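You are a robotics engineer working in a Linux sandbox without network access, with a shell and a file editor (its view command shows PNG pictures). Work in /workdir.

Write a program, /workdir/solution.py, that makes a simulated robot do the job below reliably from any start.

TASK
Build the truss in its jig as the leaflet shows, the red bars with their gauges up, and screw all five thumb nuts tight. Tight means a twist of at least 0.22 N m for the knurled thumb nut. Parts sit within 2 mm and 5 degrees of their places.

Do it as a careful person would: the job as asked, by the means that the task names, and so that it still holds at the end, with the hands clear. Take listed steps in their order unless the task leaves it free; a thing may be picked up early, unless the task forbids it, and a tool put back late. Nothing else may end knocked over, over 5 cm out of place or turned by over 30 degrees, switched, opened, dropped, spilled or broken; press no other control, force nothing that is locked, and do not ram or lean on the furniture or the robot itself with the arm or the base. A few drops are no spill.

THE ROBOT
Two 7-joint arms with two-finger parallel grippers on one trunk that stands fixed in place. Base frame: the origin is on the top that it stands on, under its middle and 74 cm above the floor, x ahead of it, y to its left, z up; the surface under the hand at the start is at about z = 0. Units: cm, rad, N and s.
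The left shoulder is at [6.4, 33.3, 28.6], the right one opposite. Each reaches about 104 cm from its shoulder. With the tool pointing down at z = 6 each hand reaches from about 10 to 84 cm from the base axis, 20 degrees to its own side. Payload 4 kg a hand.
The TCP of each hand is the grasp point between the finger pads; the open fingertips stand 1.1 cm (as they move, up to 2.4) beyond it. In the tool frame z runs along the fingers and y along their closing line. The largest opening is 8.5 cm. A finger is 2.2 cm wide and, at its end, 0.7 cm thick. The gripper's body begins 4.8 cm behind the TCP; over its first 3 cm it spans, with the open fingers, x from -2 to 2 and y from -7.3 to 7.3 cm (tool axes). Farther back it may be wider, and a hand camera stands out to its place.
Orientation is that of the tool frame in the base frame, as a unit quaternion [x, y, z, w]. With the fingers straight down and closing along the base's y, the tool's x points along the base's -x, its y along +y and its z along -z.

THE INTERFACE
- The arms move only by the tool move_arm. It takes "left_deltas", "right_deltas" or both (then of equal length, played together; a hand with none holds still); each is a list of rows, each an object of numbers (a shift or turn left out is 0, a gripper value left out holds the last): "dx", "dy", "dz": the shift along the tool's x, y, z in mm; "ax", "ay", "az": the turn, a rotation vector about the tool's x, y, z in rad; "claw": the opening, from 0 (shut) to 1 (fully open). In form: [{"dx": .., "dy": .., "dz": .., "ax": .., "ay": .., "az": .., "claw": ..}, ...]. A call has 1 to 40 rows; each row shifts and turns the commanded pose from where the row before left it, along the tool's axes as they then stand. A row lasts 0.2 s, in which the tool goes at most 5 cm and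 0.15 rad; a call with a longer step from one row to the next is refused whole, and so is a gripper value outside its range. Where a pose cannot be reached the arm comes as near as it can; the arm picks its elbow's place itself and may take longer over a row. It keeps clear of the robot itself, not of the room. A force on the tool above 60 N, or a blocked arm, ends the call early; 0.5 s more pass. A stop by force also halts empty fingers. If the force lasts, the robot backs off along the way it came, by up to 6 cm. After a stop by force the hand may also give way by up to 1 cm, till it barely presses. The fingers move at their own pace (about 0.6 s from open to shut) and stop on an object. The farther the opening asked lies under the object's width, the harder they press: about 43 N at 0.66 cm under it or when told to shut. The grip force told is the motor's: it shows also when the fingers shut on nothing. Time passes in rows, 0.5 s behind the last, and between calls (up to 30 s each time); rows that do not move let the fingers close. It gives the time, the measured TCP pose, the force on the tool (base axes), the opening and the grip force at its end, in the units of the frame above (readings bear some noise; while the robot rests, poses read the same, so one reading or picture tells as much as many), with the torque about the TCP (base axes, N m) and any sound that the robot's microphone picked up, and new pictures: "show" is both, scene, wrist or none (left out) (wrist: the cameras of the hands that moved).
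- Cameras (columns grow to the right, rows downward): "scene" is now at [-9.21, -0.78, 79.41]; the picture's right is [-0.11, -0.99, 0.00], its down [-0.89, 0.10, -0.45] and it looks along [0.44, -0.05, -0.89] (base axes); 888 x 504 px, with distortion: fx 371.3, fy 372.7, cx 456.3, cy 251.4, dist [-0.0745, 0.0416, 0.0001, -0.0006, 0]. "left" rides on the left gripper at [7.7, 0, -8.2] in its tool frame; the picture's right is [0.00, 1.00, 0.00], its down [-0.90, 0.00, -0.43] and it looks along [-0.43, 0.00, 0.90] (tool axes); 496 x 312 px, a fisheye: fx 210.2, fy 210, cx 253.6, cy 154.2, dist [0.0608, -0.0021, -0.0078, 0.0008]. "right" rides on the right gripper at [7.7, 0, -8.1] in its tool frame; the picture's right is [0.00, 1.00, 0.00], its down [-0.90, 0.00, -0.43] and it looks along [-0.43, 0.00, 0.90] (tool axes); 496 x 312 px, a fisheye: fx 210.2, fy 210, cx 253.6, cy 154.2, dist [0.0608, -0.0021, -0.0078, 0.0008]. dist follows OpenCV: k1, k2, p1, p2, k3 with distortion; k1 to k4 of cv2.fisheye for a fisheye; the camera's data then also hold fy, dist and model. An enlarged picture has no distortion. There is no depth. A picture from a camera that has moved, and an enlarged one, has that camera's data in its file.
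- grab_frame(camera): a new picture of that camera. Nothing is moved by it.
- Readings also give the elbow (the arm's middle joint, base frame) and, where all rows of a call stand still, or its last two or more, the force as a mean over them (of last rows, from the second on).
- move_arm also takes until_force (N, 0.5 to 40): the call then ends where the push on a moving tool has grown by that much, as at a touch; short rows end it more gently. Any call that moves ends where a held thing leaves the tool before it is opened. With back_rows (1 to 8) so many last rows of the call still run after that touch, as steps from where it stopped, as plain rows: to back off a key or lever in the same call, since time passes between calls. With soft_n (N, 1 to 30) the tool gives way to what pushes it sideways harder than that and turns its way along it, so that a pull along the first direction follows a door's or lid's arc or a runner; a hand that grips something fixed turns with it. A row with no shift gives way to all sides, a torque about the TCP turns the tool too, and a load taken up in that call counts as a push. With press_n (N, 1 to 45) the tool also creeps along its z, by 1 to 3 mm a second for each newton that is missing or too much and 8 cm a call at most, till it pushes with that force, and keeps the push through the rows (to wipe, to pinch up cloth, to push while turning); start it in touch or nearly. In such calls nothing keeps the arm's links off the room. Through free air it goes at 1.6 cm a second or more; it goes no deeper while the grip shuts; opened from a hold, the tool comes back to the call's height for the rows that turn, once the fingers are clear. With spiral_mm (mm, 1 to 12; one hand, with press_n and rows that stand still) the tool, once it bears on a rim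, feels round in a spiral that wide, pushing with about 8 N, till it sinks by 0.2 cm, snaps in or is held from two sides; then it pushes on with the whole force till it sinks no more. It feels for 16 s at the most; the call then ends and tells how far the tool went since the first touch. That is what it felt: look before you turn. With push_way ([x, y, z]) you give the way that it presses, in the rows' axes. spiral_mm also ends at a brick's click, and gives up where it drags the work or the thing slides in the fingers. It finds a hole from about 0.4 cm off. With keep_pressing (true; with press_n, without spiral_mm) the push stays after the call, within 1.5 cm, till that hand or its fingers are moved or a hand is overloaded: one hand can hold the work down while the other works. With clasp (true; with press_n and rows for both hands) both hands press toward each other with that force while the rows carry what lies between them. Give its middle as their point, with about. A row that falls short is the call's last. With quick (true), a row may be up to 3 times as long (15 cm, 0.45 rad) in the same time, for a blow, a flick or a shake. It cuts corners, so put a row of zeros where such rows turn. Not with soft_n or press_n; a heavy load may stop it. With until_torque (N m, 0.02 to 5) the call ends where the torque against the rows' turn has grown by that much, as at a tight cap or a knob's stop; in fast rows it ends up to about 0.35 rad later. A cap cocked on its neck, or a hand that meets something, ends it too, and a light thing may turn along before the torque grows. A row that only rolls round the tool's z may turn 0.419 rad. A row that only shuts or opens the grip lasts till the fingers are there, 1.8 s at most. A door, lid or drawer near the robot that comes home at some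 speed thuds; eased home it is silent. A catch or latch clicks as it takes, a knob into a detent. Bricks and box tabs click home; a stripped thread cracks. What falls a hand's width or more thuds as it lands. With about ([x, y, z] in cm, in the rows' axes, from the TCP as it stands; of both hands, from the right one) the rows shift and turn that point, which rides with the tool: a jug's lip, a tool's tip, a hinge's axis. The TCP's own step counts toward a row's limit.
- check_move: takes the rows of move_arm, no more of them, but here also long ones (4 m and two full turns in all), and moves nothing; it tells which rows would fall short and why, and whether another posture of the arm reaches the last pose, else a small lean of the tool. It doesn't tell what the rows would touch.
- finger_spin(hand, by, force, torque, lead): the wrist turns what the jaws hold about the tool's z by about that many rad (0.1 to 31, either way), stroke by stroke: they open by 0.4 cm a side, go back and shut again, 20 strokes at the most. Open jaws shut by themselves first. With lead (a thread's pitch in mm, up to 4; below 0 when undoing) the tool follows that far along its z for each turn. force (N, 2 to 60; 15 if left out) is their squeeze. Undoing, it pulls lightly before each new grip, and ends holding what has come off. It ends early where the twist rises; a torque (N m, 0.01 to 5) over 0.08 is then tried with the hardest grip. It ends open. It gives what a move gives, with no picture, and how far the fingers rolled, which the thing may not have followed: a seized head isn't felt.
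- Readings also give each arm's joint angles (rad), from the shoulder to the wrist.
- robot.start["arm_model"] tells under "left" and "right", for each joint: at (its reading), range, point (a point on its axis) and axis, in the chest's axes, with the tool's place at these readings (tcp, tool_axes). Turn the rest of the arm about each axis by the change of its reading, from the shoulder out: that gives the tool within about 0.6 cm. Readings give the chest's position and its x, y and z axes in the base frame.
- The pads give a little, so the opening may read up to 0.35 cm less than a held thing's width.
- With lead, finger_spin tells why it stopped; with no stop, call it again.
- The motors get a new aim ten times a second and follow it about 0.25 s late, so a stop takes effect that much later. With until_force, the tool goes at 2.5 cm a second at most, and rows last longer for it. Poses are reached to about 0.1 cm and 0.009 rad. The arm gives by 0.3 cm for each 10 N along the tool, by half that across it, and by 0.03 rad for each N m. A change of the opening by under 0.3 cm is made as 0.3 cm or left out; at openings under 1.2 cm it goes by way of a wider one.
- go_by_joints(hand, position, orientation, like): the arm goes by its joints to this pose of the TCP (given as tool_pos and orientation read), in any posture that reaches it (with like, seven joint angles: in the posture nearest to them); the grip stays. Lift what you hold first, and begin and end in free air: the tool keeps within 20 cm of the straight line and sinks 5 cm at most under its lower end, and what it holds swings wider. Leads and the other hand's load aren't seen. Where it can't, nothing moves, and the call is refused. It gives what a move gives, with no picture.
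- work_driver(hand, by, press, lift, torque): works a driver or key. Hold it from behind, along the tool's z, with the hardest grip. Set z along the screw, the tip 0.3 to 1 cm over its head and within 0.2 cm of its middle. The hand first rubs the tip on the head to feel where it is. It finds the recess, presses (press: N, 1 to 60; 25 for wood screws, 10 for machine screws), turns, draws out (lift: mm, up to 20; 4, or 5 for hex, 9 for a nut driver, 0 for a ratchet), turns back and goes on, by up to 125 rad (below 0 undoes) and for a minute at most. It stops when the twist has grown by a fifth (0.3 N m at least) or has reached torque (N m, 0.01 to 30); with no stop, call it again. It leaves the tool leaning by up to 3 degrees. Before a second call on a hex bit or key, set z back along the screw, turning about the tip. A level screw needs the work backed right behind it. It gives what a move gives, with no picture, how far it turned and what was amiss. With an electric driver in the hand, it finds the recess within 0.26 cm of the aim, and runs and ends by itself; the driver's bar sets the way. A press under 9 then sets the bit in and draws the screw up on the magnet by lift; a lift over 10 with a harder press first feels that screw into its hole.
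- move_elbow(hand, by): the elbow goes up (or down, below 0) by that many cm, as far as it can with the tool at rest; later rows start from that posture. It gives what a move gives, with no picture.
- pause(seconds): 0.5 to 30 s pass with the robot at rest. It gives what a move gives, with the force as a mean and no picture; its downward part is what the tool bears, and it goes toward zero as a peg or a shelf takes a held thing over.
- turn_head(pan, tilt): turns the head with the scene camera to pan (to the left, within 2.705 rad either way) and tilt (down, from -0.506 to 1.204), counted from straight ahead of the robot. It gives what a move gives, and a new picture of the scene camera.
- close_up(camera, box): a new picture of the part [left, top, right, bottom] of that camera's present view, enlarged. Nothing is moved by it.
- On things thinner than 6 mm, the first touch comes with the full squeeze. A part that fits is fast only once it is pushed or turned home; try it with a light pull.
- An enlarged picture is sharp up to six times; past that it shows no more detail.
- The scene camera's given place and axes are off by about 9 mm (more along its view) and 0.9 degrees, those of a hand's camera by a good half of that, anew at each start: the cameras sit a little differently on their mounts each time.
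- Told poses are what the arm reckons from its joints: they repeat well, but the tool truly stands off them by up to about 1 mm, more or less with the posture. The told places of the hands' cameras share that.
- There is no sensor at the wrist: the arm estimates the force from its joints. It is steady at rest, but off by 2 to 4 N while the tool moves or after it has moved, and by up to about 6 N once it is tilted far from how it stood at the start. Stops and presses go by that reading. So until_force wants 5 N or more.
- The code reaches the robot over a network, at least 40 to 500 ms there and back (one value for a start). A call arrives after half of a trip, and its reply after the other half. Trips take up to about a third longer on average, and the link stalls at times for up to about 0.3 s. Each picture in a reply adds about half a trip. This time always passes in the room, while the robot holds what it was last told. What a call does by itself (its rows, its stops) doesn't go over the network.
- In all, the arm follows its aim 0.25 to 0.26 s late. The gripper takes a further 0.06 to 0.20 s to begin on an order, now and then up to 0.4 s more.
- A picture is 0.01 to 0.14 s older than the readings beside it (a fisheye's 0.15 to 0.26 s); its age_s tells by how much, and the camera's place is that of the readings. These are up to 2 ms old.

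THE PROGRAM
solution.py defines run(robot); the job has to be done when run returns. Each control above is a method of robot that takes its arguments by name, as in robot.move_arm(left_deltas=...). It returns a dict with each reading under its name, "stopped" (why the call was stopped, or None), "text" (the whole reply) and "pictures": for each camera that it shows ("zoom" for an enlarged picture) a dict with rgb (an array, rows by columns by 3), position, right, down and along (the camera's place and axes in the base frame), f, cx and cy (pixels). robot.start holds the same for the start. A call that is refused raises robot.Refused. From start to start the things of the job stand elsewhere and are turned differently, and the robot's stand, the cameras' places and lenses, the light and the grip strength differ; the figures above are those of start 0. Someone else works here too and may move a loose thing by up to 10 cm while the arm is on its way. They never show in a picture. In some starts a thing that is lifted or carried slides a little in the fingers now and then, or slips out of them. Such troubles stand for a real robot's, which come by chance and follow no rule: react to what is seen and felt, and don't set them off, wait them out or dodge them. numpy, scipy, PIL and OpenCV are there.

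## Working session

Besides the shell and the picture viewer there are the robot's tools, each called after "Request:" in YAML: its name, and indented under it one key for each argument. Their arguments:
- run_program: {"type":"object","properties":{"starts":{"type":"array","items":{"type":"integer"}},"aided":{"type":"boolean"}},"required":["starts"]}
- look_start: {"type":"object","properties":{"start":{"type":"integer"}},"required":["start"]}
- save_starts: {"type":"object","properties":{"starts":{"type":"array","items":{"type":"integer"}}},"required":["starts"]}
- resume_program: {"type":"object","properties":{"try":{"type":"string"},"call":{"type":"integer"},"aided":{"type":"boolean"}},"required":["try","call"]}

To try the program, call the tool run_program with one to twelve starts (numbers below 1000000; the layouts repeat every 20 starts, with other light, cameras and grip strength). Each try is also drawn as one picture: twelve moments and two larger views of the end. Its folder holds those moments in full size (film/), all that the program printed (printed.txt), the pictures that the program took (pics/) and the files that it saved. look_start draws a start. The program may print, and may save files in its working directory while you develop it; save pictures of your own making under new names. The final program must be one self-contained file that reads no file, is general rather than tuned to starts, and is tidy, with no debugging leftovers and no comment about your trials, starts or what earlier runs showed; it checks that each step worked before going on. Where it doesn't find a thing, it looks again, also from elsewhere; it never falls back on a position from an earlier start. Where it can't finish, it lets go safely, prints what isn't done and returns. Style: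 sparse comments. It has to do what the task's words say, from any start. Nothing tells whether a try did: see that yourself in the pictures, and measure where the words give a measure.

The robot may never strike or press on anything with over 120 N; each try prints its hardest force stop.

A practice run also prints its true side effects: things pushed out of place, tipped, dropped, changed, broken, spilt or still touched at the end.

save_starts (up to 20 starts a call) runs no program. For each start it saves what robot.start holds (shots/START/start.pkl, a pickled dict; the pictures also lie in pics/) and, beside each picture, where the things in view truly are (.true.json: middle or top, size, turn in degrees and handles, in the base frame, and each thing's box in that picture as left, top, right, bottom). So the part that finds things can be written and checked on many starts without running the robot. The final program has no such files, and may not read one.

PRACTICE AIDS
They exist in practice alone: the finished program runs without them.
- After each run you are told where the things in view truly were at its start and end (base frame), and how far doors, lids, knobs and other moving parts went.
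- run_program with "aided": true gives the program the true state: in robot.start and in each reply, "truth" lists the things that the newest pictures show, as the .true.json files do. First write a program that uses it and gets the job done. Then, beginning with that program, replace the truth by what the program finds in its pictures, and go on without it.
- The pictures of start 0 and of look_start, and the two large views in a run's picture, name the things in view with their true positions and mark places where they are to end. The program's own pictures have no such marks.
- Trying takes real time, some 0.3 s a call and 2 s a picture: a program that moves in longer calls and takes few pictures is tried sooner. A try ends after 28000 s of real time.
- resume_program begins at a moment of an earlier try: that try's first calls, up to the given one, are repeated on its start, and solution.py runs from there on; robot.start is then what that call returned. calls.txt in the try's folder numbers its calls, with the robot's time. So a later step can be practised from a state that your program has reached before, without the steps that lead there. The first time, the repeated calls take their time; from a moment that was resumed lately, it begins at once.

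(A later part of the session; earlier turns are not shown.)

Request:
run_program:
  starts: [0,1,3,4,5,10,13,17]
  aided: true

```text
start 0: the program ran to its end; ended at 79 s after 40 calls; force stops 0; side effects: none; picture: runs/006_start0/film.png
truly, at the start (base frame, cm): truss jig middle [31.2, -3.9, 1.3], turned 171.0 degrees; gusset plate middle [43.5, 32.7, 2.2], turned -90.0 degrees; gusset plate middle [43.1, 19.1, 1.9], turned 175.0 degrees; gusset plate middle [34.9, 34.9, 2.2], turned -147.0 degrees; gusset plate middle [35.0, 24.3, 2.2], turned -90.0 degrees; gusset plate middle [21.8, 33.5, 2.0], turned -74.0 degrees; chord bar middle [42.5, -24.3, 2.1], turned 0.0 degrees; chord bar middle [42.5, -34.5, 2.1], turned 0.0 degrees; chord bar middle [42.5, -41.3, 2.1], turned 0.0 degrees; plain bar middle [42.5, -31.1, 2.1], turned 0.0 degrees; plain bar middle [42.5, -44.7, 2.1], turned 0.0 degrees; gauged bar middle [42.5, -27.7, 2.1], turned 0.0 degrees; gauged bar middle [42.5, -37.9, 2.1], turned 0.0 degrees; load hanger middle [26.7, 24.3, 1.9], turned -90.0 degrees; knurled thumb nut middle [30.6, -27.3, 1.6], turned -70.0 degrees; knurled thumb nut middle [31.5, -34.5, 1.6], turned -90.0 degrees
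truly, at the end (base frame, cm): truss jig middle [31.2, -3.9, 1.3], turned 171.0 degrees; gusset plate middle [43.5, 32.7, 2.2], turned -90.0 degrees; gusset plate middle [43.1, 19.1, 1.9], turned 175.0 degrees; gusset plate middle [34.9, 34.9, 2.2], turned -147.0 degrees; gusset plate middle [35.0, 24.3, 2.2], turned -90.0 degrees; gusset plate middle [21.8, 33.5, 2.0], turned -74.0 degrees; chord bar middle [42.5, -24.3, 2.1], turned 0.0 degrees; chord bar middle [42.5, -34.5, 2.1], turned 0.0 degrees; chord bar middle [42.5, -41.3, 2.1], turned 0.0 degrees; plain bar middle [42.5, -31.1, 2.1], turned 0.0 degrees; plain bar middle [42.5, -44.7, 2.1], turned 0.0 degrees; gauged bar middle [42.5, -27.7, 2.1], turned 0.0 degrees; gauged bar middle [42.5, -37.9, 2.1], turned 0.0 degrees; load hanger middle [26.7, 24.3, 1.9], turned -90.0 degrees; knurled thumb nut middle [30.6, -27.3, 1.6], turned -70.0 degrees; knurled thumb nut middle [31.5, -34.5, 1.6], turned -90.0 degrees
[0.901, 0.394, 0.141, 1.543, -0.058, 1.208, 2.395] [-0.309, 0.108, 0.108, 1.573, -0.014, 1.459, 0.021] 8.9
[-0.089, 0.298, 0.597, 1.672, -0.178, 1.223, -2.416] [-0.36, 0.112, 0.047, 1.571, -0.002, 1.461, 0.002] 18.2
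scene jig (array([33.7683486 ,  0.09215177,  0.04685429]), np.float64(2.9779816501526577), np.float64(0.6581632653061225), np.float64(1.0)) 0.40151166915893555
at left 33.05161057099349 -4.249070180810233 -1.6 [-0.01 -0.03 -0.03] [0.403, 0.574, -0.723, 1.593, 0.403, 1.131, 1.325] 25.5
 jig (array([31.53, -0.44,  0.91]), np.float64(2.989), np.float64(1.0), np.float64(0.99))
at left 33.05161057099349 -4.249070180810233 0 [-0.06  0.09 -0.06] [0.696, 0.41, -0.339, 1.733, 0.155, 1.025, -0.148] 30.6
 jig (array([32.71,  0.1 ,  0.84]), np.float64(2.987), np.float64(0.99), np.float64(1.0))
at left 33.05161057099349 -4.249070180810233 1.6 [ 0.01  0.01 -0.04] [1.042, 0.461, 0.038, 1.618, -0.017, 1.063, -1.656] 34.7
 jig (array([32.14,  1.31,  0.87]), np.float64(2.987), np.float64(1.0), np.float64(0.99))
at left 38 40 0 [-0.15 -0.08 -0.11] [-0.038, 0.129, 0.206, 2.187, -0.038, 0.827, 0.051] 39.5
at left 22 44 2.4 [ 0.05 -0.01 -0.09] [-0.056, -0.03, 0.435, 2.358, 0.017, 0.806, -2.525] 44.8
at right 33.05161057099349 -4.249070180810233 1.6 [-0.02  0.01  0.08] [0.213, 0.422, -0.698, 1.812, 0.309, 1.021, 1.386] 55.0
 jig (array([31.63,  0.53, -0.19]), np.float64(2.996), np.float64(1.0), np.float64(1.0))
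at right 33.05161057099349 -4.249070180810233 0 [-0.01  0.03  0.1 ] [0.524, 0.276, -0.356, 1.937, 0.117, 0.948, -0.119] 60.4
 jig (array([31.72,  0.74, -0.25]), np.float64(2.997), np.float64(1.0), np.float64(0.98))
at right 33.05161057099349 -4.249070180810233 -1.6 [-0.01 -0.04  0.08] [0.874, 0.333, -0.038, 1.826, 0.019, 0.984, -1.707] 64.5
 jig (array([31.95,  0.64, -0.27]), np.float64(2.997), np.float64(1.0), np.float64(1.0))
at right 38 -26 0 [ 0.04 -0.02  0.09] [-0.344, 0.19, -0.635, 2.161, 0.154, 0.831, -0.173] 68.1
at right 20 -16 1.6 [ 0.04 -0.01  0.08] [-0.506, 0.073, -1.248, 2.314, 0.103, 0.808, 1.67] 72.9
no view right 22 -38 (0, 0.8, -0.8, 1.6, -1.6, 2.4, -2.4)

start 1: the program ran to its end; ended at 77 s after 40 calls; force stops 0; side effects: none; picture: runs/006_start1/film.png
truly, at the start (base frame, cm): truss jig middle [29.9, 10.8, 1.3], turned 19.0 degrees; gusset plate middle [43.7, 48.3, 2.2], turned -92.0 degrees; gusset plate middle [43.2, 37.4, 2.2], turned 87.0 degrees; gusset plate middle [36.3, 51.9, 2.2], turned -15.0 degrees; gusset plate middle [35.0, 42.8, 2.2], turned 26.0 degrees; gusset plate middle [24.3, 49.7, 2.2], turned -114.0 degrees; chord bar middle [42.5, -9.3, 2.1], turned 0.0 degrees; chord bar middle [42.5, -19.5, 2.1], turned 0.0 degrees; chord bar middle [42.5, -26.3, 2.1], turned 0.0 degrees; plain bar middle [42.5, -16.1, 2.1], turned 0.0 degrees; plain bar middle [42.5, -29.7, 2.1], turned 0.0 degrees; gauged bar middle [42.5, -12.7, 2.1], turned 0.0 degrees; gauged bar middle [42.5, -22.9, 2.1], turned 0.0 degrees; load hanger middle [26.6, 40.5, 1.9], turned -92.0 degrees; knurled thumb nut middle [31.1, -16.5, 1.6], turned 36.0 degrees; knurled thumb nut middle [29.9, -25.4, 1.6], turned -69.0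 degrees
truly, at the end (base frame, cm): truss jig middle [29.9, 10.8, 1.3], turned 19.0 degrees; gusset plate middle [43.7, 48.3, 2.2], turned -92.0 degrees; gusset plate middle [43.2, 37.4, 2.2], turned 87.0 degrees; gusset plate middle [36.3, 51.9, 2.2], turned -15.0 degrees; gusset plate middle [35.0, 42.8, 2.2], turned 26.0 degrees; gusset plate middle [24.3, 49.7, 2.2], turned -114.0 degrees; chord bar middle [42.5, -9.3, 2.1], turned 0.0 degrees; chord bar middle [42.5, -19.5, 2.1], turned 0.0 degrees; chord bar middle [42.5, -26.3, 2.1], turned 0.0 degrees; plain bar middle [42.5, -16.1, 2.1], turned 0.0 degrees; plain bar middle [42.5, -29.7, 2.1], turned 0.0 degrees; gauged bar middle [42.5, -12.7, 2.1], turned 0.0 degrees; gauged bar middle [42.5, -22.9, 2.1], turned 0.0 degrees; load hanger middle [26.6, 40.5, 1.9], turned -92.0 degrees; knurled thumb nut middle [31.1, -16.5, 1.6], turned 36.0 degrees; knurled thumb nut middle [29.9, -25.4, 1.6], turned -69.0 degrees
[-0.108, 0.384, -0.77, 1.621, 0.278, 1.251, 2.428] [-0.476, 0.115, -0.082, 1.564, 0.01, 1.461, -0.009] 9.2
[-0.428, 0.592, -0.951, 1.48, 0.487, 1.321, 2.578] [-0.415, 0.113, -0.016, 1.569, 0.005, 1.457, -0.002] 19.2
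scene jig (array([32.940188  ,  5.48798284, -0.21039164]), np.float64(0.3331685900722028), np.float64(0.6428571428571429), np.float64(1.0)) 0.51169753074646
at left 31.50186113889627 9.645770416391567 -1.6 [ 0.05 -0.03  0.11] [0.112, 0.3, -0.66, 1.96, 0.223, 0.956, 1.461] 26.7
 jig (array([31.28,  6.44,  1.3 ]), np.float64(0.333), np.float64(1.0), np.float64(1.0))
at left 31.50186113889627 9.645770416391567 0 [0.08 0.   0.06] [0.393, 0.173, -0.393, 2.07, 0.082, 0.911, -0.089] 31.6
 jig (array([31.57,  6.65,  1.31]), np.float64(0.333), np.float64(0.97), np.float64(0.97))
at left 31.50186113889627 9.645770416391567 1.6 [0.05 0.02 0.1 ] [0.705, 0.236, -0.157, 1.974, 0.042, 0.932, -1.742] 35.5
 jig (array([31.34,  6.92,  1.28]), np.float64(0.332), np.float64(1.0), np.float64(0.99))
at left 38 40 0 [-0.07 -0.06 -0.02] [-0.15, 0.134, 0.077, 2.18, -0.01, 0.826, 0.016] 39.4
at left 22 44 2.4 [0.02 0.01 0.  ] [-0.157, -0.019, 0.332, 2.351, 0.012, 0.808, -2.524] 44.5
at right 31.50186113889627 9.645770416391567 1.6 [-0.01  0.02 -0.01] [0.527, 0.663, -0.75, 1.459, 0.464, 1.206, 1.292] 53.9
 jig (array([31.43,  6.11, -0.86]), np.float64(0.332), np.float64(0.96), np.float64(1.0))
at right 31.50186113889627 9.645770416391567 0 [ 0.08 -0.04 -0.04] [0.789, 0.494, -0.36, 1.604, 0.188, 1.08, -0.169] 58.9
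 jig (array([30.82,  6.52, -0.89]), np.float64(0.335), np.float64(0.97), np.float64(1.0))
at right 31.50186113889627 9.645770416391567 -1.6 [ 0.01  0.   -0.01] [1.119, 0.538, 0.033, 1.487, -0.021, 1.117, -1.646] 62.7
 jig (array([31.23,  7.05, -0.89]), np.float64(0.333), np.float64(0.89), np.float64(1.0))
at right 38 -26 0 [-0.04 -0.01 -0.02] [0.225, 0.138, 0.019, 2.176, -0.007, 0.829, 0.014] 66.9
at right 20 -16 1.6 [-0.04  0.01 -0.02] [0.353, 0.0, -0.347, 2.332, -0.002, 0.806, 1.785] 71.5
no view right 22 -38 (0, 0.8, -0.8, 1.6, -1.6, 2.4, -2.4)

start 3: the program ran to its end; ended at 83 s after 40 calls; force stops 0; side effects: none; picture: runs/006_start3/film.png
truly, at the start (base frame, cm): truss jig middle [31.0, 3.5, 1.3], turned -90.0 degrees; gusset plate middle [38.6, 38.9, 2.2], turned -92.0 degrees; gusset plate middle [38.4, 30.5, 2.2], turned -92.0 degrees; gusset plate middle [30.2, 39.2, 2.2], turned -92.0 degrees; gusset plate middle [29.9, 30.8, 2.2], turned -92.0 degrees; gusset plate middle [19.6, 39.7, 2.2], turned 20.0 degrees; chord bar middle [37.5, -19.3, 2.1], turned 0.0 degrees; chord bar middle [37.5, -29.5, 2.1], turned 0.0 degrees; chord bar middle [37.5, -36.3, 2.1], turned 0.0 degrees; plain bar middle [37.5, -26.1, 2.1], turned 0.0 degrees; plain bar middle [37.5, -39.7, 2.1], turned 0.0 degrees; gauged bar middle [37.5, -22.7, 2.1], turned 0.0 degrees; gauged bar middle [37.5, -32.9, 2.1], turned 0.0 degrees; load hanger middle [21.5, 31.1, 1.9], turned -92.0 degrees; knurled thumb nut middle [25.1, -17.2, 1.6], turned -78.0 degrees; knurled thumb nut middle [26.2, -24.0, 1.6], turned 108.0 degrees
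truly, at the end (base frame, cm): truss jig middle [31.0, 3.5, 1.3], turned -90.0 degrees; gusset plate middle [38.6, 38.9, 2.2], turned -92.0 degrees; gusset plate middle [38.4, 30.5, 2.2], turned -92.0 degrees; gusset plate middle [30.2, 39.2, 2.2], turned -92.0 degrees; gusset plate middle [29.9, 30.8, 2.2], turned -92.0 degrees; gusset plate middle [19.6, 39.7, 2.2], turned 20.0 degrees; chord bar middle [37.5, -19.3, 2.1], turned 0.0 degrees; chord bar middle [37.5, -29.5, 2.1], turned 0.0 degrees; chord bar middle [37.5, -36.3, 2.1], turned 0.0 degrees; plain bar middle [37.5, -26.1, 2.1], turned 0.0 degrees; plain bar middle [37.5, -39.7, 2.1], turned 0.0 degrees; gauged bar middle [37.5, -22.7, 2.1], turned 0.0 degrees; gauged bar middle [37.5, -32.9, 2.1], turned 0.0 degrees; load hanger middle [21.5, 31.1, 1.9], turned -92.0 degrees; knurled thumb nut middle [25.1, -17.2, 1.6], turned -78.0 degrees; knurled thumb nut middle [26.2, -24.0, 1.6], turned 108.0 degrees
[0.471, 0.707, -0.276, 0.906, 0.178, 1.548, 2.454] [-0.349, 0.11, 0.063, 1.569, -0.009, 1.461, 0.012] 10.7
[0.361, 0.497, 0.934, 1.525, -0.407, 1.325, -2.527] [-0.344, 0.11, 0.068, 1.571, -0.009, 1.459, 0.009] 20.9
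scene jig (array([26.43428976,  3.02327728,  0.34470297]), np.float64(-1.5652977856136594), np.float64(0.675531914893617), np.float64(1.0)) 0.3974344730377197
at left 30.832271465402393 3.0474734940942323 -1.6 [-0.01 -0.12  0.11] [0.255, 0.417, -0.724, 1.829, 0.319, 1.016, 1.374] 28.9
 jig (array([26.19,  3.78,  0.09]), np.float64(-1.57), np.float64(1.0), np.float64(1.0))
at left 30.832271465402393 3.0474734940942323 0 [ 0.01 -0.06  0.12] [0.555, 0.267, -0.386, 1.953, 0.117, 0.942, -0.117] 35.0
 jig (array([26.28,  3.08,  0.03]), np.float64(-1.57), np.float64(1.0), np.float64(1.0))
at left 30.832271465402393 3.0474734940942323 1.6 [0.01 0.   0.1 ] [0.908, 0.321, -0.073, 1.848, 0.028, 0.972, -1.716] 39.1
 jig (array([26.96,  3.21, -0.04]), np.float64(-1.571), np.float64(1.0), np.float64(1.0))
at left 38 40 0 [-0.04 -0.03 -0.03] [-0.084, 0.134, 0.155, 2.18, -0.028, 0.829, 0.038] 43.3
at left 22 44 2.4 [ 0.05 -0.02 -0.03] [-0.098, -0.024, 0.396, 2.354, 0.01, 0.808, -2.52] 48.6
at right 30.832271465402393 3.0474734940942323 1.6 [ 0.04  0.02 -0.08] [0.393, 0.527, -0.742, 1.672, 0.391, 1.096, 1.321] 58.5
 jig (array([26.53,  3.03, -0.12]), np.float64(-1.567), np.float64(1.0), np.float64(1.0))
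at right 30.832271465402393 3.0474734940942323 0 [-0.04  0.06 -0.01] [0.686, 0.367, -0.367, 1.806, 0.148, 0.995, -0.145] 64.0
 jig (array([26.32,  3.55, -0.12]), np.float64(-1.565), np.float64(0.97), np.float64(1.0))
at right 30.832271465402393 3.0474734940942323 -1.6 [-0.   -0.08 -0.04] [1.04, 0.417, -0.005, 1.689, -0.002, 1.035, -1.674] 68.3
 jig (array([26.78,  3.74, -0.14]), np.float64(-1.563), np.float64(0.99), np.float64(1.0))
at right 38 -26 0 [-0.06 -0.04 -0.06] [0.22, 0.134, 0.009, 2.18, -0.002, 0.824, 0.009] 72.0
at right 20 -16 1.6 [ 0.01  0.07 -0.05] [0.351, 0.005, -0.361, 2.327, 0.009, 0.812, 1.763] 76.9
no view right 22 -38 (0, 0.8, -0.8, 1.6, -1.6, 2.4, -2.4)

start 4: the program ran to its end; ended at 83 s after 40 calls; force stops 0; side effects: none; picture: runs/006_start4/film.png
truly, at the start (base frame, cm): truss jig middle [31.0, 8.5, 1.3], turned -90.0 degrees; gusset plate middle [37.8, 41.4, 2.2], turned -87.0 degrees; gusset plate middle [38.3, 33.0, 2.2], turned -87.0 degrees; gusset plate middle [29.3, 40.9, 2.2], turned -87.0 degrees; gusset plate middle [29.8, 32.5, 2.2], turned -87.0 degrees; gusset plate middle [21.4, 43.3, 2.2], turned 50.0 degrees; chord bar middle [37.5, -14.3, 2.1], turned 0.0 degrees; chord bar middle [37.5, -24.5, 2.1], turned 0.0 degrees; chord bar middle [37.5, -31.3, 2.1], turned 0.0 degrees; plain bar middle [37.5, -21.1, 2.1], turned 0.0 degrees; plain bar middle [37.5, -34.7, 2.1], turned 0.0 degrees; gauged bar middle [37.5, -17.7, 2.1], turned 0.0 degrees; gauged bar middle [37.5, -27.9, 2.1], turned 0.0 degrees; load hanger middle [21.4, 32.1, 1.9], turned -87.0 degrees; knurled thumb nut middle [24.5, -16.2, 1.6], turned -13.0 degrees; knurled thumb nut middle [26.5, -24.5, 1.6], turned -90.0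 degrees
truly, at the end (base frame, cm): truss jig middle [31.0, 8.5, 1.3], turned -90.0 degrees; gusset plate middle [37.8, 41.4, 2.2], turned -87.0 degrees; gusset plate middle [38.3, 33.0, 2.2], turned -87.0 degrees; gusset plate middle [29.3, 40.9, 2.2], turned -87.0 degrees; gusset plate middle [29.8, 32.5, 2.2], turned -87.0 degrees; gusset plate middle [21.4, 43.3, 2.2], turned 50.0 degrees; chord bar middle [37.5, -14.3, 2.1], turned 0.0 degrees; chord bar middle [37.5, -24.5, 2.1], turned 0.0 degrees; chord bar middle [37.5, -31.3, 2.1], turned 0.0 degrees; plain bar middle [37.5, -21.1, 2.1], turned 0.0 degrees; plain bar middle [37.5, -34.7, 2.1], turned 0.0 degrees; gauged bar middle [37.5, -17.7, 2.1], turned 0.0 degrees; gauged bar middle [37.5, -27.9, 2.1], turned 0.0 degrees; load hanger middle [21.4, 32.1, 1.9], turned -87.0 degrees; knurled thumb nut middle [24.5, -16.2, 1.6], turned -13.0 degrees; knurled thumb nut middle [26.5, -24.5, 1.6], turned -90.0 degrees
[-0.021, 0.805, -1.068, 1.222, 0.688, 1.484, 2.189] [-0.463, 0.115, -0.063, 1.566, 0.005, 1.461, 0.003] 9.1
[0.403, 0.565, 0.906, 1.435, -0.445, 1.356, -2.62] [-0.363, 0.115, 0.044, 1.564, -0.005, 1.468, 0.003] 19.7
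scene jig (array([25.26110268,  9.12785103, -0.91310965]), np.float64(-1.5699042461935238), np.float64(0.9125), np.float64(1.0)) 0.42406296730041504
at left 29.66092004644643 9.13195297151941 -1.6 [-0.01  0.01  0.09] [0.131, 0.278, -0.675, 1.988, 0.211, 0.946, 1.478] 27.7
 jig (array([26.81,  8.56, -0.58]), np.float64(-1.569), np.float64(1.0), np.float64(1.0))
at left 29.66092004644643 9.13195297151941 0 [ 0.01 -0.04  0.08] [0.403, 0.152, -0.424, 2.098, 0.075, 0.906, -0.08] 32.9
 jig (array([26.55,  8.65, -0.58]), np.float64(-1.569), np.float64(1.0), np.float64(1.0))
at left 29.66092004644643 9.13195297151941 1.6 [ 0.01 -0.05  0.09] [0.719, 0.22, -0.206, 2.0, 0.059, 0.93, -1.766] 37.0
 jig (array([26.49,  8.4 , -0.57]), np.float64(-1.57), np.float64(1.0), np.float64(1.0))
at left 38 40 0 [-0.03  0.01  0.08] [-0.168, 0.141, 0.063, 2.176, -0.016, 0.829, 0.024] 41.2
at left 22 44 2.4 [-0.04 -0.06  0.1 ] [-0.168, -0.017, 0.323, 2.354, 0.005, 0.803, -2.513] 46.6
at right 29.66092004644643 9.13195297151941 1.6 [ 0.01 -0.02  0.  ] [0.531, 0.63, -0.756, 1.518, 0.452, 1.171, 1.293] 57.7
 jig (array([26.27,  8.96,  0.55]), np.float64(-1.577), np.float64(1.0), np.float64(0.98))
at right 29.66092004644643 9.13195297151941 0 [ 0.01  0.07 -0.09] [0.801, 0.463, -0.367, 1.655, 0.182, 1.058, -0.162] 63.1
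 jig (array([27.01,  8.85,  0.56]), np.float64(-1.575), np.float64(1.0), np.float64(1.0))
at right 29.66092004644643 9.13195297151941 -1.6 [-0.04  0.02 -0.02] [1.143, 0.508, 0.023, 1.538, -0.016, 1.094, -1.656] 67.3
 jig (array([26.87,  8.07,  0.54]), np.float64(-1.575), np.float64(1.0), np.float64(1.0))
at right 38 -26 0 [ 0.05 -0.08 -0.1 ] [0.241, 0.138, 0.03, 2.175, -0.003, 0.831, 0.009] 71.6
at right 20 -16 1.6 [-0.01  0.01 -0.09] [0.365, 0.0, -0.337, 2.33, 0.0, 0.81, 1.782] 76.5
no view right 22 -38 (0, 0.8, -0.8, 1.6, -1.6, 2.4, -2.4)

start 5: the program ran to its end; ended at 90 s after 40 calls; force stops 0; side effects: none; picture: runs/006_start5/film.png
truly, at the start (base frame, cm): truss jig middle [36.0, -1.5, 1.3], turned -90.0 degrees; gusset plate middle [43.5, 32.7, 2.2], turned -90.0 degrees; gusset plate middle [36.0, 20.5, 2.2], turned 98.0 degrees; gusset plate middle [35.6, 37.5, 2.1], turned 107.0 degrees; gusset plate middle [36.3, 28.6, 2.2], turned -19.0 degrees; gusset plate middle [22.3, 38.4, 1.9], turned -9.0 degrees; chord bar middle [42.5, -24.3, 2.1], turned 0.0 degrees; chord bar middle [42.5, -34.5, 2.1], turned 0.0 degrees; chord bar middle [42.5, -41.3, 2.1], turned 0.0 degrees; plain bar middle [42.5, -31.1, 2.1], turned 0.0 degrees; plain bar middle [42.5, -44.7, 2.1], turned 0.0 degrees; gauged bar middle [42.5, -27.7, 2.1], turned 0.0 degrees; gauged bar middle [42.5, -37.9, 2.1], turned 0.0 degrees; load hanger middle [26.7, 24.3, 1.9], turned -90.0 degrees; knurled thumb nut middle [33.0, -28.2, 1.6], turned -156.0 degrees; knurled thumb nut middle [31.5, -34.5, 1.6], turned -90.0 degrees
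truly, at the end (base frame, cm): truss jig middle [36.0, -1.5, 1.3], turned -90.0 degrees; gusset plate middle [43.5, 32.7, 2.2], turned -90.0 degrees; gusset plate middle [36.0, 20.5, 2.2], turned 98.0 degrees; gusset plate middle [35.6, 37.5, 2.1], turned 107.0 degrees; gusset plate middle [36.3, 28.6, 2.2], turned -19.0 degrees; gusset plate middle [22.3, 38.4, 1.9], turned -9.0 degrees; chord bar middle [42.5, -24.3, 2.1], turned 0.0 degrees; chord bar middle [42.5, -34.5, 2.1], turned 0.0 degrees; chord bar middle [42.5, -41.3, 2.1], turned 0.0 degrees; plain bar middle [42.5, -31.1, 2.1], turned 0.0 degrees; plain bar middle [42.5, -44.7, 2.1], turned 0.0 degrees; gauged bar middle [42.5, -27.7, 2.1], turned 0.0 degrees; gauged bar middle [42.5, -37.9, 2.1], turned 0.0 degrees; load hanger middle [26.7, 24.3, 1.9], turned -90.0 degrees; knurled thumb nut middle [33.0, -28.2, 1.6], turned -156.0 degrees; knurled thumb nut middle [31.5, -34.5, 1.6], turned -90.0 degrees
[0.368, 0.648, -0.358, 0.963, 0.213, 1.562, 2.482] [-0.349, 0.115, 0.061, 1.566, -0.007, 1.464, 0.01] 10.9
[0.482, 0.387, 1.012, 1.667, -0.344, 1.279, -2.545] [-0.368, 0.112, 0.04, 1.567, -0.005, 1.461, 0.005] 21.1
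scene jig (array([31.65523083, -3.77563926,  0.65127569]), np.float64(-1.5708433550695258), np.float64(0.5816326530612245), np.float64(1.0)) 0.44934988021850586
at left 36.052648738868875 -3.774553160718267 -1.6 [-0.01 -0.12 -0.04] [0.377, 0.602, -0.703, 1.538, 0.41, 1.155, 1.321] 29.1
 jig (array([30.64, -2.31,  0.65]), np.float64(-1.581), np.float64(1.0), np.float64(1.0))
at left 36.052648738868875 -3.774553160718267 0 [-0.    0.07  0.04] [0.654, 0.442, -0.323, 1.684, 0.152, 1.042, -0.134] 35.9
 jig (array([32.46, -2.45,  0.63]), np.float64(-1.581), np.float64(0.99), np.float64(1.0))
at left 36.052648738868875 -3.774553160718267 1.6 [ 0.06 -0.09 -0.04] [0.998, 0.492, 0.066, 1.566, -0.033, 1.089, -1.642] 40.7
 jig (array([32.57, -0.59,  0.69]), np.float64(-1.582), np.float64(1.0), np.float64(0.99))
at left 38 40 0 [ 0.02  0.   -0.06] [-0.045, 0.133, 0.194, 2.182, -0.033, 0.827, 0.042] 46.0
at left 22 44 2.4 [-0.    0.04 -0.  ] [-0.056, -0.026, 0.431, 2.356, 0.017, 0.805, -2.525] 51.9
at right 36.052648738868875 -3.774553160718267 1.6 [-0.01 -0.05  0.12] [0.211, 0.471, -0.679, 1.737, 0.333, 1.054, 1.372] 62.9
 jig (array([31.56, -1.52, -0.47]), np.float64(-1.572), np.float64(1.0), np.float64(1.0))
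at right 36.052648738868875 -3.774553160718267 0 [-0.01 -0.01  0.07] [0.518, 0.325, -0.319, 1.864, 0.117, 0.97, -0.12] 68.9
 jig (array([31.62, -1.32, -0.52]), np.float64(-1.572), np.float64(1.0), np.float64(1.0))
at right 36.052648738868875 -3.774553160718267 -1.6 [ 0.02 -0.    0.13] [0.869, 0.38, 0.024, 1.754, -0.01, 1.009, -1.674] 73.6
 jig (array([31.8 , -1.39, -0.46]), np.float64(-1.572), np.float64(1.0), np.float64(0.99))
at right 38 -26 0 [-0.02  0.02  0.06] [-0.365, 0.19, -0.654, 2.162, 0.154, 0.831, -0.171] 77.6
at right 20 -16 1.6 [-0.03 -0.02  0.02] [-0.56, 0.073, -1.295, 2.314, 0.101, 0.808, 1.681] 83.1
no view right 22 -38 (0, 0.8, -0.8, 1.6, -1.6, 2.4, -2.4)

start 10: the program ran to its end; ended at 81 s after 40 calls; force stops 0; side effects: none; picture: runs/006_start10/film.png
truly, at the start (base frame, cm): truss jig middle [29.0, 10.9, 1.3], turned 8.0 degrees; gusset plate middle [38.5, 42.7, 2.2], turned -90.0 degrees; gusset plate middle [36.3, 29.0, 1.9], turned -2.0 degrees; gusset plate middle [30.1, 43.6, 2.2], turned -36.0 degrees; gusset plate middle [30.0, 34.3, 2.2], turned -90.0 degrees; gusset plate middle [21.5, 42.7, 2.2], turned -90.0 degrees; chord bar middle [37.5, -14.3, 2.1], turned 0.0 degrees; chord bar middle [37.5, -24.5, 2.1], turned 0.0 degrees; chord bar middle [37.5, -31.3, 2.1], turned 0.0 degrees; plain bar middle [37.5, -21.1, 2.1], turned 0.0 degrees; plain bar middle [37.5, -34.7, 2.1], turned 0.0 degrees; gauged bar middle [37.5, -17.7, 2.1], turned 0.0 degrees; gauged bar middle [37.5, -27.9, 2.1], turned 0.0 degrees; load hanger middle [21.7, 34.3, 1.9], turned -90.0 degrees; knurled thumb nut middle [26.5, -16.0, 1.6], turned -90.0 degrees; knurled thumb nut middle [26.5, -24.5, 1.6], turned -90.0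 degrees
truly, at the end (base frame, cm): truss jig middle [29.0, 10.9, 1.3], turned 8.0 degrees; gusset plate middle [38.5, 42.7, 2.2], turned -90.0 degrees; gusset plate middle [36.3, 29.0, 1.9], turned -2.0 degrees; gusset plate middle [30.1, 43.6, 2.2], turned -36.0 degrees; gusset plate middle [30.0, 34.3, 2.2], turned -90.0 degrees; gusset plate middle [21.5, 42.7, 2.2], turned -90.0 degrees; chord bar middle [37.5, -14.3, 2.1], turned 0.0 degrees; chord bar middle [37.5, -24.5, 2.1], turned 0.0 degrees; chord bar middle [37.5, -31.3, 2.1], turned 0.0 degrees; plain bar middle [37.5, -21.1, 2.1], turned 0.0 degrees; plain bar middle [37.5, -34.7, 2.1], turned 0.0 degrees; gauged bar middle [37.5, -17.7, 2.1], turned 0.0 degrees; gauged bar middle [37.5, -27.9, 2.1], turned 0.0 degrees; load hanger middle [21.7, 34.3, 1.9], turned -90.0 degrees; knurled thumb nut middle [26.5, -16.0, 1.6], turned -90.0 degrees; knurled thumb nut middle [26.5, -24.5, 1.6], turned -90.0 degrees
[0.318, 0.401, -0.361, 1.389, 0.141, 1.375, 2.461] [-0.326, 0.113, 0.091, 1.569, -0.012, 1.463, 0.023] 9.4
[-0.632, 0.571, -1.339, 1.457, 0.555, 1.541, 2.457] [-0.433, 0.117, -0.033, 1.564, 0.005, 1.463, -0.003] 18.4
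scene jig (array([29.58184688,  5.85624362,  0.2807413 ]), np.float64(0.12339227221497334), np.float64(0.68), np.float64(1.0)) 0.4992823600769043
at left 29.040284663706753 10.222787480374741 -1.6 [0.02 0.02 0.14] [0.119, 0.246, -0.661, 2.021, 0.188, 0.934, 1.501] 26.3
 jig (array([30.06,  6.53, -0.99]), np.float64(0.143), np.float64(0.9), np.float64(1.0))
at left 29.040284663706753 10.222787480374741 0 [-0.02  0.01  0.12] [0.372, 0.126, -0.44, 2.129, 0.063, 0.901, -0.065] 31.6
 jig (array([29.56,  6.83, -1.01]), np.float64(0.143), np.float64(0.97), np.float64(1.0))
at left 29.040284663706753 10.222787480374741 1.6 [ 0.01 -0.    0.11] [0.67, 0.199, -0.248, 2.028, 0.059, 0.925, -1.772] 35.7
 jig (array([29.28,  6.4 , -1.01]), np.float64(0.143), np.float64(0.99), np.float64(1.0))
at left 38 40 0 [-0.09 -0.02  0.01] [-0.187, 0.138, 0.037, 2.176, -0.007, 0.829, 0.014] 39.8
at left 22 44 2.4 [-0.01 -0.04  0.06] [-0.188, -0.019, 0.3, 2.353, 0.007, 0.803, -2.515] 45.2
at right 29.040284663706753 10.222787480374741 1.6 [ 0.05 -0.05  0.1 ] [0.546, 0.654, -0.784, 1.494, 0.478, 1.19, 1.276] 55.6
 jig (array([30.28,  6.06, -1.19]), np.float64(0.141), np.float64(1.0), np.float64(1.0))
at right 29.040284663706753 10.222787480374741 0 [ 0.   -0.01  0.06] [0.819, 0.483, -0.387, 1.632, 0.204, 1.068, -0.183] 61.1
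 jig (array([29.11,  5.98, -1.22]), np.float64(0.142), np.float64(1.0), np.float64(1.0))
at right 29.040284663706753 10.222787480374741 -1.6 [-0.03  0.01  0.12] [1.155, 0.525, 0.009, 1.511, -0.003, 1.107, -1.665] 65.3
 jig (array([29.07,  7.15, -1.2 ]), np.float64(0.142), np.float64(1.0), np.float64(1.0))
at right 38 -26 0 [ 0.02  0.01 -0.02] [0.227, 0.138, 0.016, 2.176, 0.002, 0.826, 0.002] 69.6
at right 20 -16 1.6 [-0.05 -0.01  0.03] [0.354, 0.005, -0.358, 2.33, 0.012, 0.806, 1.759] 74.6
no view right 22 -38 (0, 0.8, -0.8, 1.6, -1.6, 2.4, -2.4)

start 13: the program ran to its end; ended at 92 s after 40 calls; force stops 0; side effects: none; picture: runs/006_start13/film.png
truly, at the start (base frame, cm): truss jig middle [28.3, 0.8, 1.3], turned -161.0 degrees; gusset plate middle [42.5, 40.5, 2.2], turned 87.0 degrees; gusset plate middle [43.4, 33.1, 2.2], turned 12.0 degrees; gusset plate middle [34.6, 37.4, 2.2], turned -86.0 degrees; gusset plate middle [35.2, 29.0, 2.2], turned -86.0 degrees; gusset plate middle [25.2, 39.9, 2.2], turned -108.0 degrees; chord bar middle [42.9, -20.7, 2.1], turned -2.0 degrees; chord bar middle [42.5, -30.9, 2.1], turned -2.0 degrees; chord bar middle [42.3, -37.7, 2.1], turned -2.0 degrees; plain bar middle [42.6, -27.5, 2.1], turned -2.0 degrees; plain bar middle [42.2, -41.1, 2.1], turned -2.0 degrees; gauged bar middle [42.7, -24.1, 2.1], turned -2.0 degrees; gauged bar middle [42.4, -34.3, 2.1], turned -2.0 degrees; load hanger middle [26.9, 28.5, 1.9], turned -86.0 degrees; knurled thumb nut middle [27.4, -20.1, 1.6], turned 170.0 degrees; knurled thumb nut middle [31.5, -30.5, 1.6], turned -92.0 degrees
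truly, at the end (base frame, cm): truss jig middle [28.3, 0.8, 1.3], turned -161.0 degrees; gusset plate middle [42.5, 40.5, 2.2], turned 87.0 degrees; gusset plate middle [43.4, 33.1, 2.2], turned 12.0 degrees; gusset plate middle [34.6, 37.4, 2.2], turned -86.0 degrees; gusset plate middle [35.2, 29.0, 2.2], turned -86.0 degrees; gusset plate middle [25.2, 39.9, 2.2], turned -108.0 degrees; chord bar middle [42.9, -20.7, 2.1], turned -2.0 degrees; chord bar middle [42.5, -30.9, 2.1], turned -2.0 degrees; chord bar middle [42.3, -37.7, 2.1], turned -2.0 degrees; plain bar middle [42.6, -27.5, 2.1], turned -2.0 degrees; plain bar middle [42.2, -41.1, 2.1], turned -2.0 degrees; gauged bar middle [42.7, -24.1, 2.1], turned -2.0 degrees; gauged bar middle [42.4, -34.3, 2.1], turned -2.0 degrees; load hanger middle [26.9, 28.5, 1.9], turned -86.0 degrees; knurled thumb nut middle [27.4, -20.1, 1.6], turned 170.0 degrees; knurled thumb nut middle [31.5, -30.5, 1.6], turned -92.0 degrees
[0.504, 0.731, -0.258, 0.883, 0.169, 1.543, 2.44] [-0.365, 0.113, 0.045, 1.566, -0.003, 1.464, 0.01] 10.5
[0.204, 0.494, 0.843, 1.557, -0.382, 1.262, -2.449] [-0.394, 0.112, 0.01, 1.569, 0.0, 1.459, 0.002] 20.8
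scene jig (array([24.50732468,  4.61300459,  0.52734535]), np.float64(-2.8211706129835608), np.float64(0.9183673469387755), np.float64(1.0)) 0.3924541473388672
at left 25.893026596040603 0.43700775071726117 -1.6 [0.07 0.05 0.  ] [0.354, 0.412, -0.782, 1.85, 0.339, 1.019, 1.351] 29.3
 jig (array([26.63,  4.72,  0.61]), np.float64(-2.805), np.float64(1.0), np.float64(0.97))
at left 25.893026596040603 0.43700775071726117 0 [-0.05 -0.06 -0.05] [0.653, 0.258, -0.445, 1.967, 0.133, 0.948, -0.134] 35.7
 jig (array([27.02,  4.83,  0.59]), np.float64(-2.806), np.float64(1.0), np.float64(1.0))
at left 25.893026596040603 0.43700775071726117 1.6 [ 0.03 -0.02 -0.07] [1.004, 0.307, -0.138, 1.866, 0.054, 0.972, -1.744] 40.8
 jig (array([26.89,  5.23,  0.56]), np.float64(-2.805), np.float64(1.0), np.float64(1.0))
at left 38 40 0 [-0.05 -0.05  0.07] [-0.08, 0.14, 0.161, 2.18, -0.031, 0.827, 0.04] 46.3
at left 22 44 2.4 [ 0.05 -0.05  0.1 ] [-0.086, -0.021, 0.41, 2.358, 0.005, 0.801, -2.51] 52.5
at right 25.893026596040603 0.43700775071726117 1.6 [ 0.04  0.01 -0.04] [0.379, 0.428, -0.775, 1.827, 0.344, 1.028, 1.344] 63.4
 jig (array([27.24,  5.  , -0.44]), np.float64(-2.822), np.float64(0.96), np.float64(0.99))
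at right 25.893026596040603 0.43700775071726117 0 [-0.01 -0.01 -0.01] [0.682, 0.274, -0.429, 1.946, 0.138, 0.953, -0.147] 69.8
 jig (array([26.94,  4.58, -0.52]), np.float64(-2.822), np.float64(0.95), np.float64(1.0))
at right 25.893026596040603 0.43700775071726117 -1.6 [ 0.09  0.04 -0.02] [1.028, 0.323, -0.117, 1.843, 0.042, 0.979, -1.724] 74.9
 jig (array([26.52,  4.9 , -0.52]), np.float64(-2.822), np.float64(0.98), np.float64(1.0))
at right 38 -26 0 [-0.09  0.02 -0.03] [0.19, 0.138, -0.019, 2.176, 0.0, 0.829, 0.005] 79.8
at right 20 -16 1.6 [-0.01 -0.02  0.01] [0.316, 0.0, -0.387, 2.334, 0.002, 0.803, 1.778] 85.6
no view right 22 -38 (0, 0.8, -0.8, 1.6, -1.6, 2.4, -2.4)

start 17: the program ran to its end; ended at 88 s after 40 calls; force stops 0; side effects: none; picture: runs/006_start17/film.png
truly, at the start (base frame, cm): truss jig middle [25.8, 5.4, 1.3], turned 4.0 degrees; gusset plate middle [37.4, 45.2, 2.2], turned -86.0 degrees; gusset plate middle [37.9, 36.9, 2.2], turned -86.0 degrees; gusset plate middle [30.2, 47.1, 2.2], turned 42.0 degrees; gusset plate middle [29.4, 36.3, 2.2], turned -86.0 degrees; gusset plate middle [18.0, 46.6, 2.2], turned 39.0 degrees; chord bar middle [37.5, -14.3, 2.1], turned 0.0 degrees; chord bar middle [37.5, -24.5, 2.1], turned 0.0 degrees; chord bar middle [37.5, -31.3, 2.1], turned 0.0 degrees; plain bar middle [37.5, -21.1, 2.1], turned 0.0 degrees; plain bar middle [37.5, -34.7, 2.1], turned 0.0 degrees; gauged bar middle [37.5, -17.7, 2.1], turned 0.0 degrees; gauged bar middle [37.5, -27.9, 2.1], turned 0.0 degrees; load hanger middle [21.1, 35.8, 1.9], turned -86.0 degrees; knurled thumb nut middle [26.5, -16.0, 1.6], turned -90.0 degrees; knurled thumb nut middle [26.5, -24.5, 1.6], turned -90.0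 degrees
truly, at the end (base frame, cm): truss jig middle [25.8, 5.4, 1.3], turned 4.0 degrees; gusset plate middle [37.4, 45.2, 2.2], turned -86.0 degrees; gusset plate middle [37.9, 36.9, 2.2], turned -86.0 degrees; gusset plate middle [30.2, 47.1, 2.2], turned 42.0 degrees; gusset plate middle [29.4, 36.3, 2.2], turned -86.0 degrees; gusset plate middle [18.0, 46.6, 2.2], turned 39.0 degrees; chord bar middle [37.5, -14.3, 2.1], turned 0.0 degrees; chord bar middle [37.5, -24.5, 2.1], turned 0.0 degrees; chord bar middle [37.5, -31.3, 2.1], turned 0.0 degrees; plain bar middle [37.5, -21.1, 2.1], turned 0.0 degrees; plain bar middle [37.5, -34.7, 2.1], turned 0.0 degrees; gauged bar middle [37.5, -17.7, 2.1], turned 0.0 degrees; gauged bar middle [37.5, -27.9, 2.1], turned 0.0 degrees; load hanger middle [21.1, 35.8, 1.9], turned -86.0 degrees; knurled thumb nut middle [26.5, -16.0, 1.6], turned -90.0 degrees; knurled thumb nut middle [26.5, -24.5, 1.6], turned -90.0 degrees
[0.3, 0.468, -0.431, 1.466, 0.201, 1.248, 2.388] [-0.386, 0.113, 0.021, 1.567, -0.002, 1.463, 0.01] 9.8
[-0.834, 0.637, -1.545, 1.583, 0.637, 1.543, 2.419] [-0.466, 0.119, -0.068, 1.562, 0.007, 1.464, -0.007] 19.0
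scene jig (array([27.4773062 ,  2.57990852,  0.77051003]), np.float64(0.08753944298905039), np.float64(0.8963414634146342), np.float64(1.0)) 0.5089268684387207
at left 27.092680038948036 6.963057540066023 -1.6 [0.02 0.05 0.07] [0.209, 0.281, -0.703, 1.99, 0.22, 0.948, 1.468] 27.8
 jig (array([26.26,  1.37,  0.58]), np.float64(0.064), np.float64(1.0), np.float64(0.99))
at left 27.092680038948036 6.963057540066023 0 [-0.01 -0.02  0.12] [0.482, 0.152, -0.45, 2.101, 0.079, 0.904, -0.084] 33.8
 jig (array([25.83,  1.12,  0.63]), np.float64(0.063), np.float64(1.0), np.float64(0.98))
at left 27.092680038948036 6.963057540066023 1.6 [-0.01  0.02  0.12] [0.798, 0.222, -0.229, 1.998, 0.063, 0.93, -1.77] 38.5
 jig (array([26.1 ,  0.68,  0.73]), np.float64(0.064), np.float64(0.99), np.float64(0.99))
at left 38 40 0 [0.06 0.01 0.01] [-0.143, 0.136, 0.084, 2.18, -0.012, 0.822, 0.017] 43.6
at left 22 44 2.4 [-0.08 -0.    0.04] [-0.145, -0.021, 0.342, 2.354, 0.012, 0.801, -2.52] 49.6
at right 27.092680038948036 6.963057540066023 1.6 [ 0.08 -0.02  0.1 ] [0.517, 0.569, -0.766, 1.625, 0.428, 1.126, 1.293] 60.8
 jig (array([27.09,  0.47, -1.28]), np.float64(0.08), np.float64(1.0), np.float64(1.0))
at right 27.092680038948036 6.963057540066023 0 [-0.07  0.01  0.1 ] [0.801, 0.401, -0.384, 1.761, 0.171, 1.014, -0.162] 66.8
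 jig (array([25.61,  0.1 , -1.42]), np.float64(0.08), np.float64(0.99), np.float64(1.0))
at right 27.092680038948036 6.963057540066023 -1.6 [-0.04 -0.04  0.1 ] [1.154, 0.447, -0.009, 1.646, 0.003, 1.047, -1.679] 71.6
 jig (array([25.25,  1.53, -1.38]), np.float64(0.08), np.float64(1.0), np.float64(1.0))
at right 38 -26 0 [0.01 0.02 0.01] [0.239, 0.14, 0.031, 2.176, -0.003, 0.826, 0.009] 76.3
at right 20 -16 1.6 [-0.09  0.04  0.06] [0.36, 0.007, -0.342, 2.328, 0.003, 0.808, 1.782] 81.8
no view right 22 -38 (0, 0.8, -0.8, 1.6, -1.6, 2.4, -2.4)
```

```bash
cd /workdir; ls -l --time-style=full-iso runs/*/views.pkl runs/0{06,07,08,09,1*}*/solution.py | cut -c30-; grep -h "scene jig\|no view\|None\|Error" runs/0{06,07,08,09,1*}*/printed.txt | cut -c1-200
```

```text
5137 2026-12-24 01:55:10.798442759 +0000 runs/006_start0/solution.py
7539 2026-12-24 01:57:04.192268623 +0000 runs/006_start0/views.pkl
5137 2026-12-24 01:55:09.432467695 +0000 runs/006_start1/solution.py
7539 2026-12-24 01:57:01.620268738 +0000 runs/006_start1/views.pkl
5137 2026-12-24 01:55:49.929873198 +0000 runs/006_start10/solution.py
7539 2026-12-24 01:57:34.800267248 +0000 runs/006_start10/views.pkl
5137 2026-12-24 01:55:48.323812608 +0000 runs/006_start13/solution.py
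7539 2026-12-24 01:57:43.544266855 +0000 runs/006_start13/views.pkl
5137 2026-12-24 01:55:10.385610267 +0000 runs/006_start17/solution.py
7539 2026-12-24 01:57:13.832268190 +0000 runs/006_start17/views.pkl
5137 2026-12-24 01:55:09.980424774 +0000 runs/006_start3/solution.py
7539 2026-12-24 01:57:07.392268479 +0000 runs/006_start3/views.pkl
5137 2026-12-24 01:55:49.052245533 +0000 runs/006_start4/solution.py
7539 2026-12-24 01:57:38.364267088 +0000 runs/006_start4/views.pkl
5137 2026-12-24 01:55:49.022722523 +0000 runs/006_start5/solution.py
7539 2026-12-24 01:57:41.624266942 +0000 runs/006_start5/views.pkl
scene jig (array([33.7683486 ,  0.09215177,  0.04685429]), np.float64(2.9779816501526577), np.float64(0.6581632653061225), np.float64(1.0)) 0.40151166915893555
no view right 22 -38 (0, 0.8, -0.8, 1.6, -1.6, 2.4, -2.4)
scene jig (array([32.940188  ,  5.48798284, -0.21039164]), np.float64(0.3331685900722028), np.float64(0.6428571428571429), np.float64(1.0)) 0.51169753074646
no view right 22 -38 (0, 0.8, -0.8, 1.6, -1.6, 2.4, -2.4)
scene jig (array([29.58184688,  5.85624362,  0.2807413 ]), np.float64(0.12339227221497334), np.float64(0.68), np.float64(1.0)) 0.4992823600769043
no view right 22 -38 (0, 0.8, -0.8, 1.6, -1.6, 2.4, -2.4)
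scene jig (array([24.50732468,  4.61300459,  0.52734535]), np.float64(-2.8211706129835608), np.float64(0.9183673469387755), np.float64(1.0)) 0.3924541473388672
no view right 22 -38 (0, 0.8, -0.8, 1.6, -1.6, 2.4, -2.4)
scene jig (array([27.4773062 ,  2.57990852,  0.77051003]), np.float64(0.08753944298905039), np.float64(0.8963414634146342), np.float64(1.0)) 0.5089268684387207
no view right 22 -38 (0, 0.8, -0.8, 1.6, -1.6, 2.4, -2.4)
scene jig (array([26.43428976,  3.02327728,  0.34470297]), np.float64(-1.5652977856136594), np.float64(0.675531914893617), np.float64(1.0)) 0.3974344730377197
no view right 22 -38 (0, 0.8, -0.8, 1.6, -1.6, 2.4, -2.4)
scene jig (array([25.26110268,  9.12785103, -0.91310965]), np.float64(-1.5699042461935238), np.float64(0.9125), np.float64(1.0)) 0.42406296730041504
no view right 22 -38 (0, 0.8, -0.8, 1.6, -1.6, 2.4, -2.4)
scene jig (array([31.65523083, -3.77563926,  0.65127569]), np.float64(-1.5708433550695258), np.float64(0.5816326530612245), np.float64(1.0)) 0.44934988021850586
no view right 22 -38 (0, 0.8, -0.8, 1.6, -1.6, 2.4, -2.4)ls: cannot access 'runs/007*/solution.py': No such file or directory
ls: cannot access 'runs/008*/solution.py': No such file or directory
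ls: cannot access 'runs/009*/solution.py': No such file or directory
ls: cannot access 'runs/01**/solution.py': No such file or directory
grep: runs/007*/printed.txt: No such file or directory
grep: runs/008*/printed.txt: No such file or directory
grep: runs/009*/printed.txt: No such file or directory
grep: runs/01**/printed.txt: No such file or directory
```

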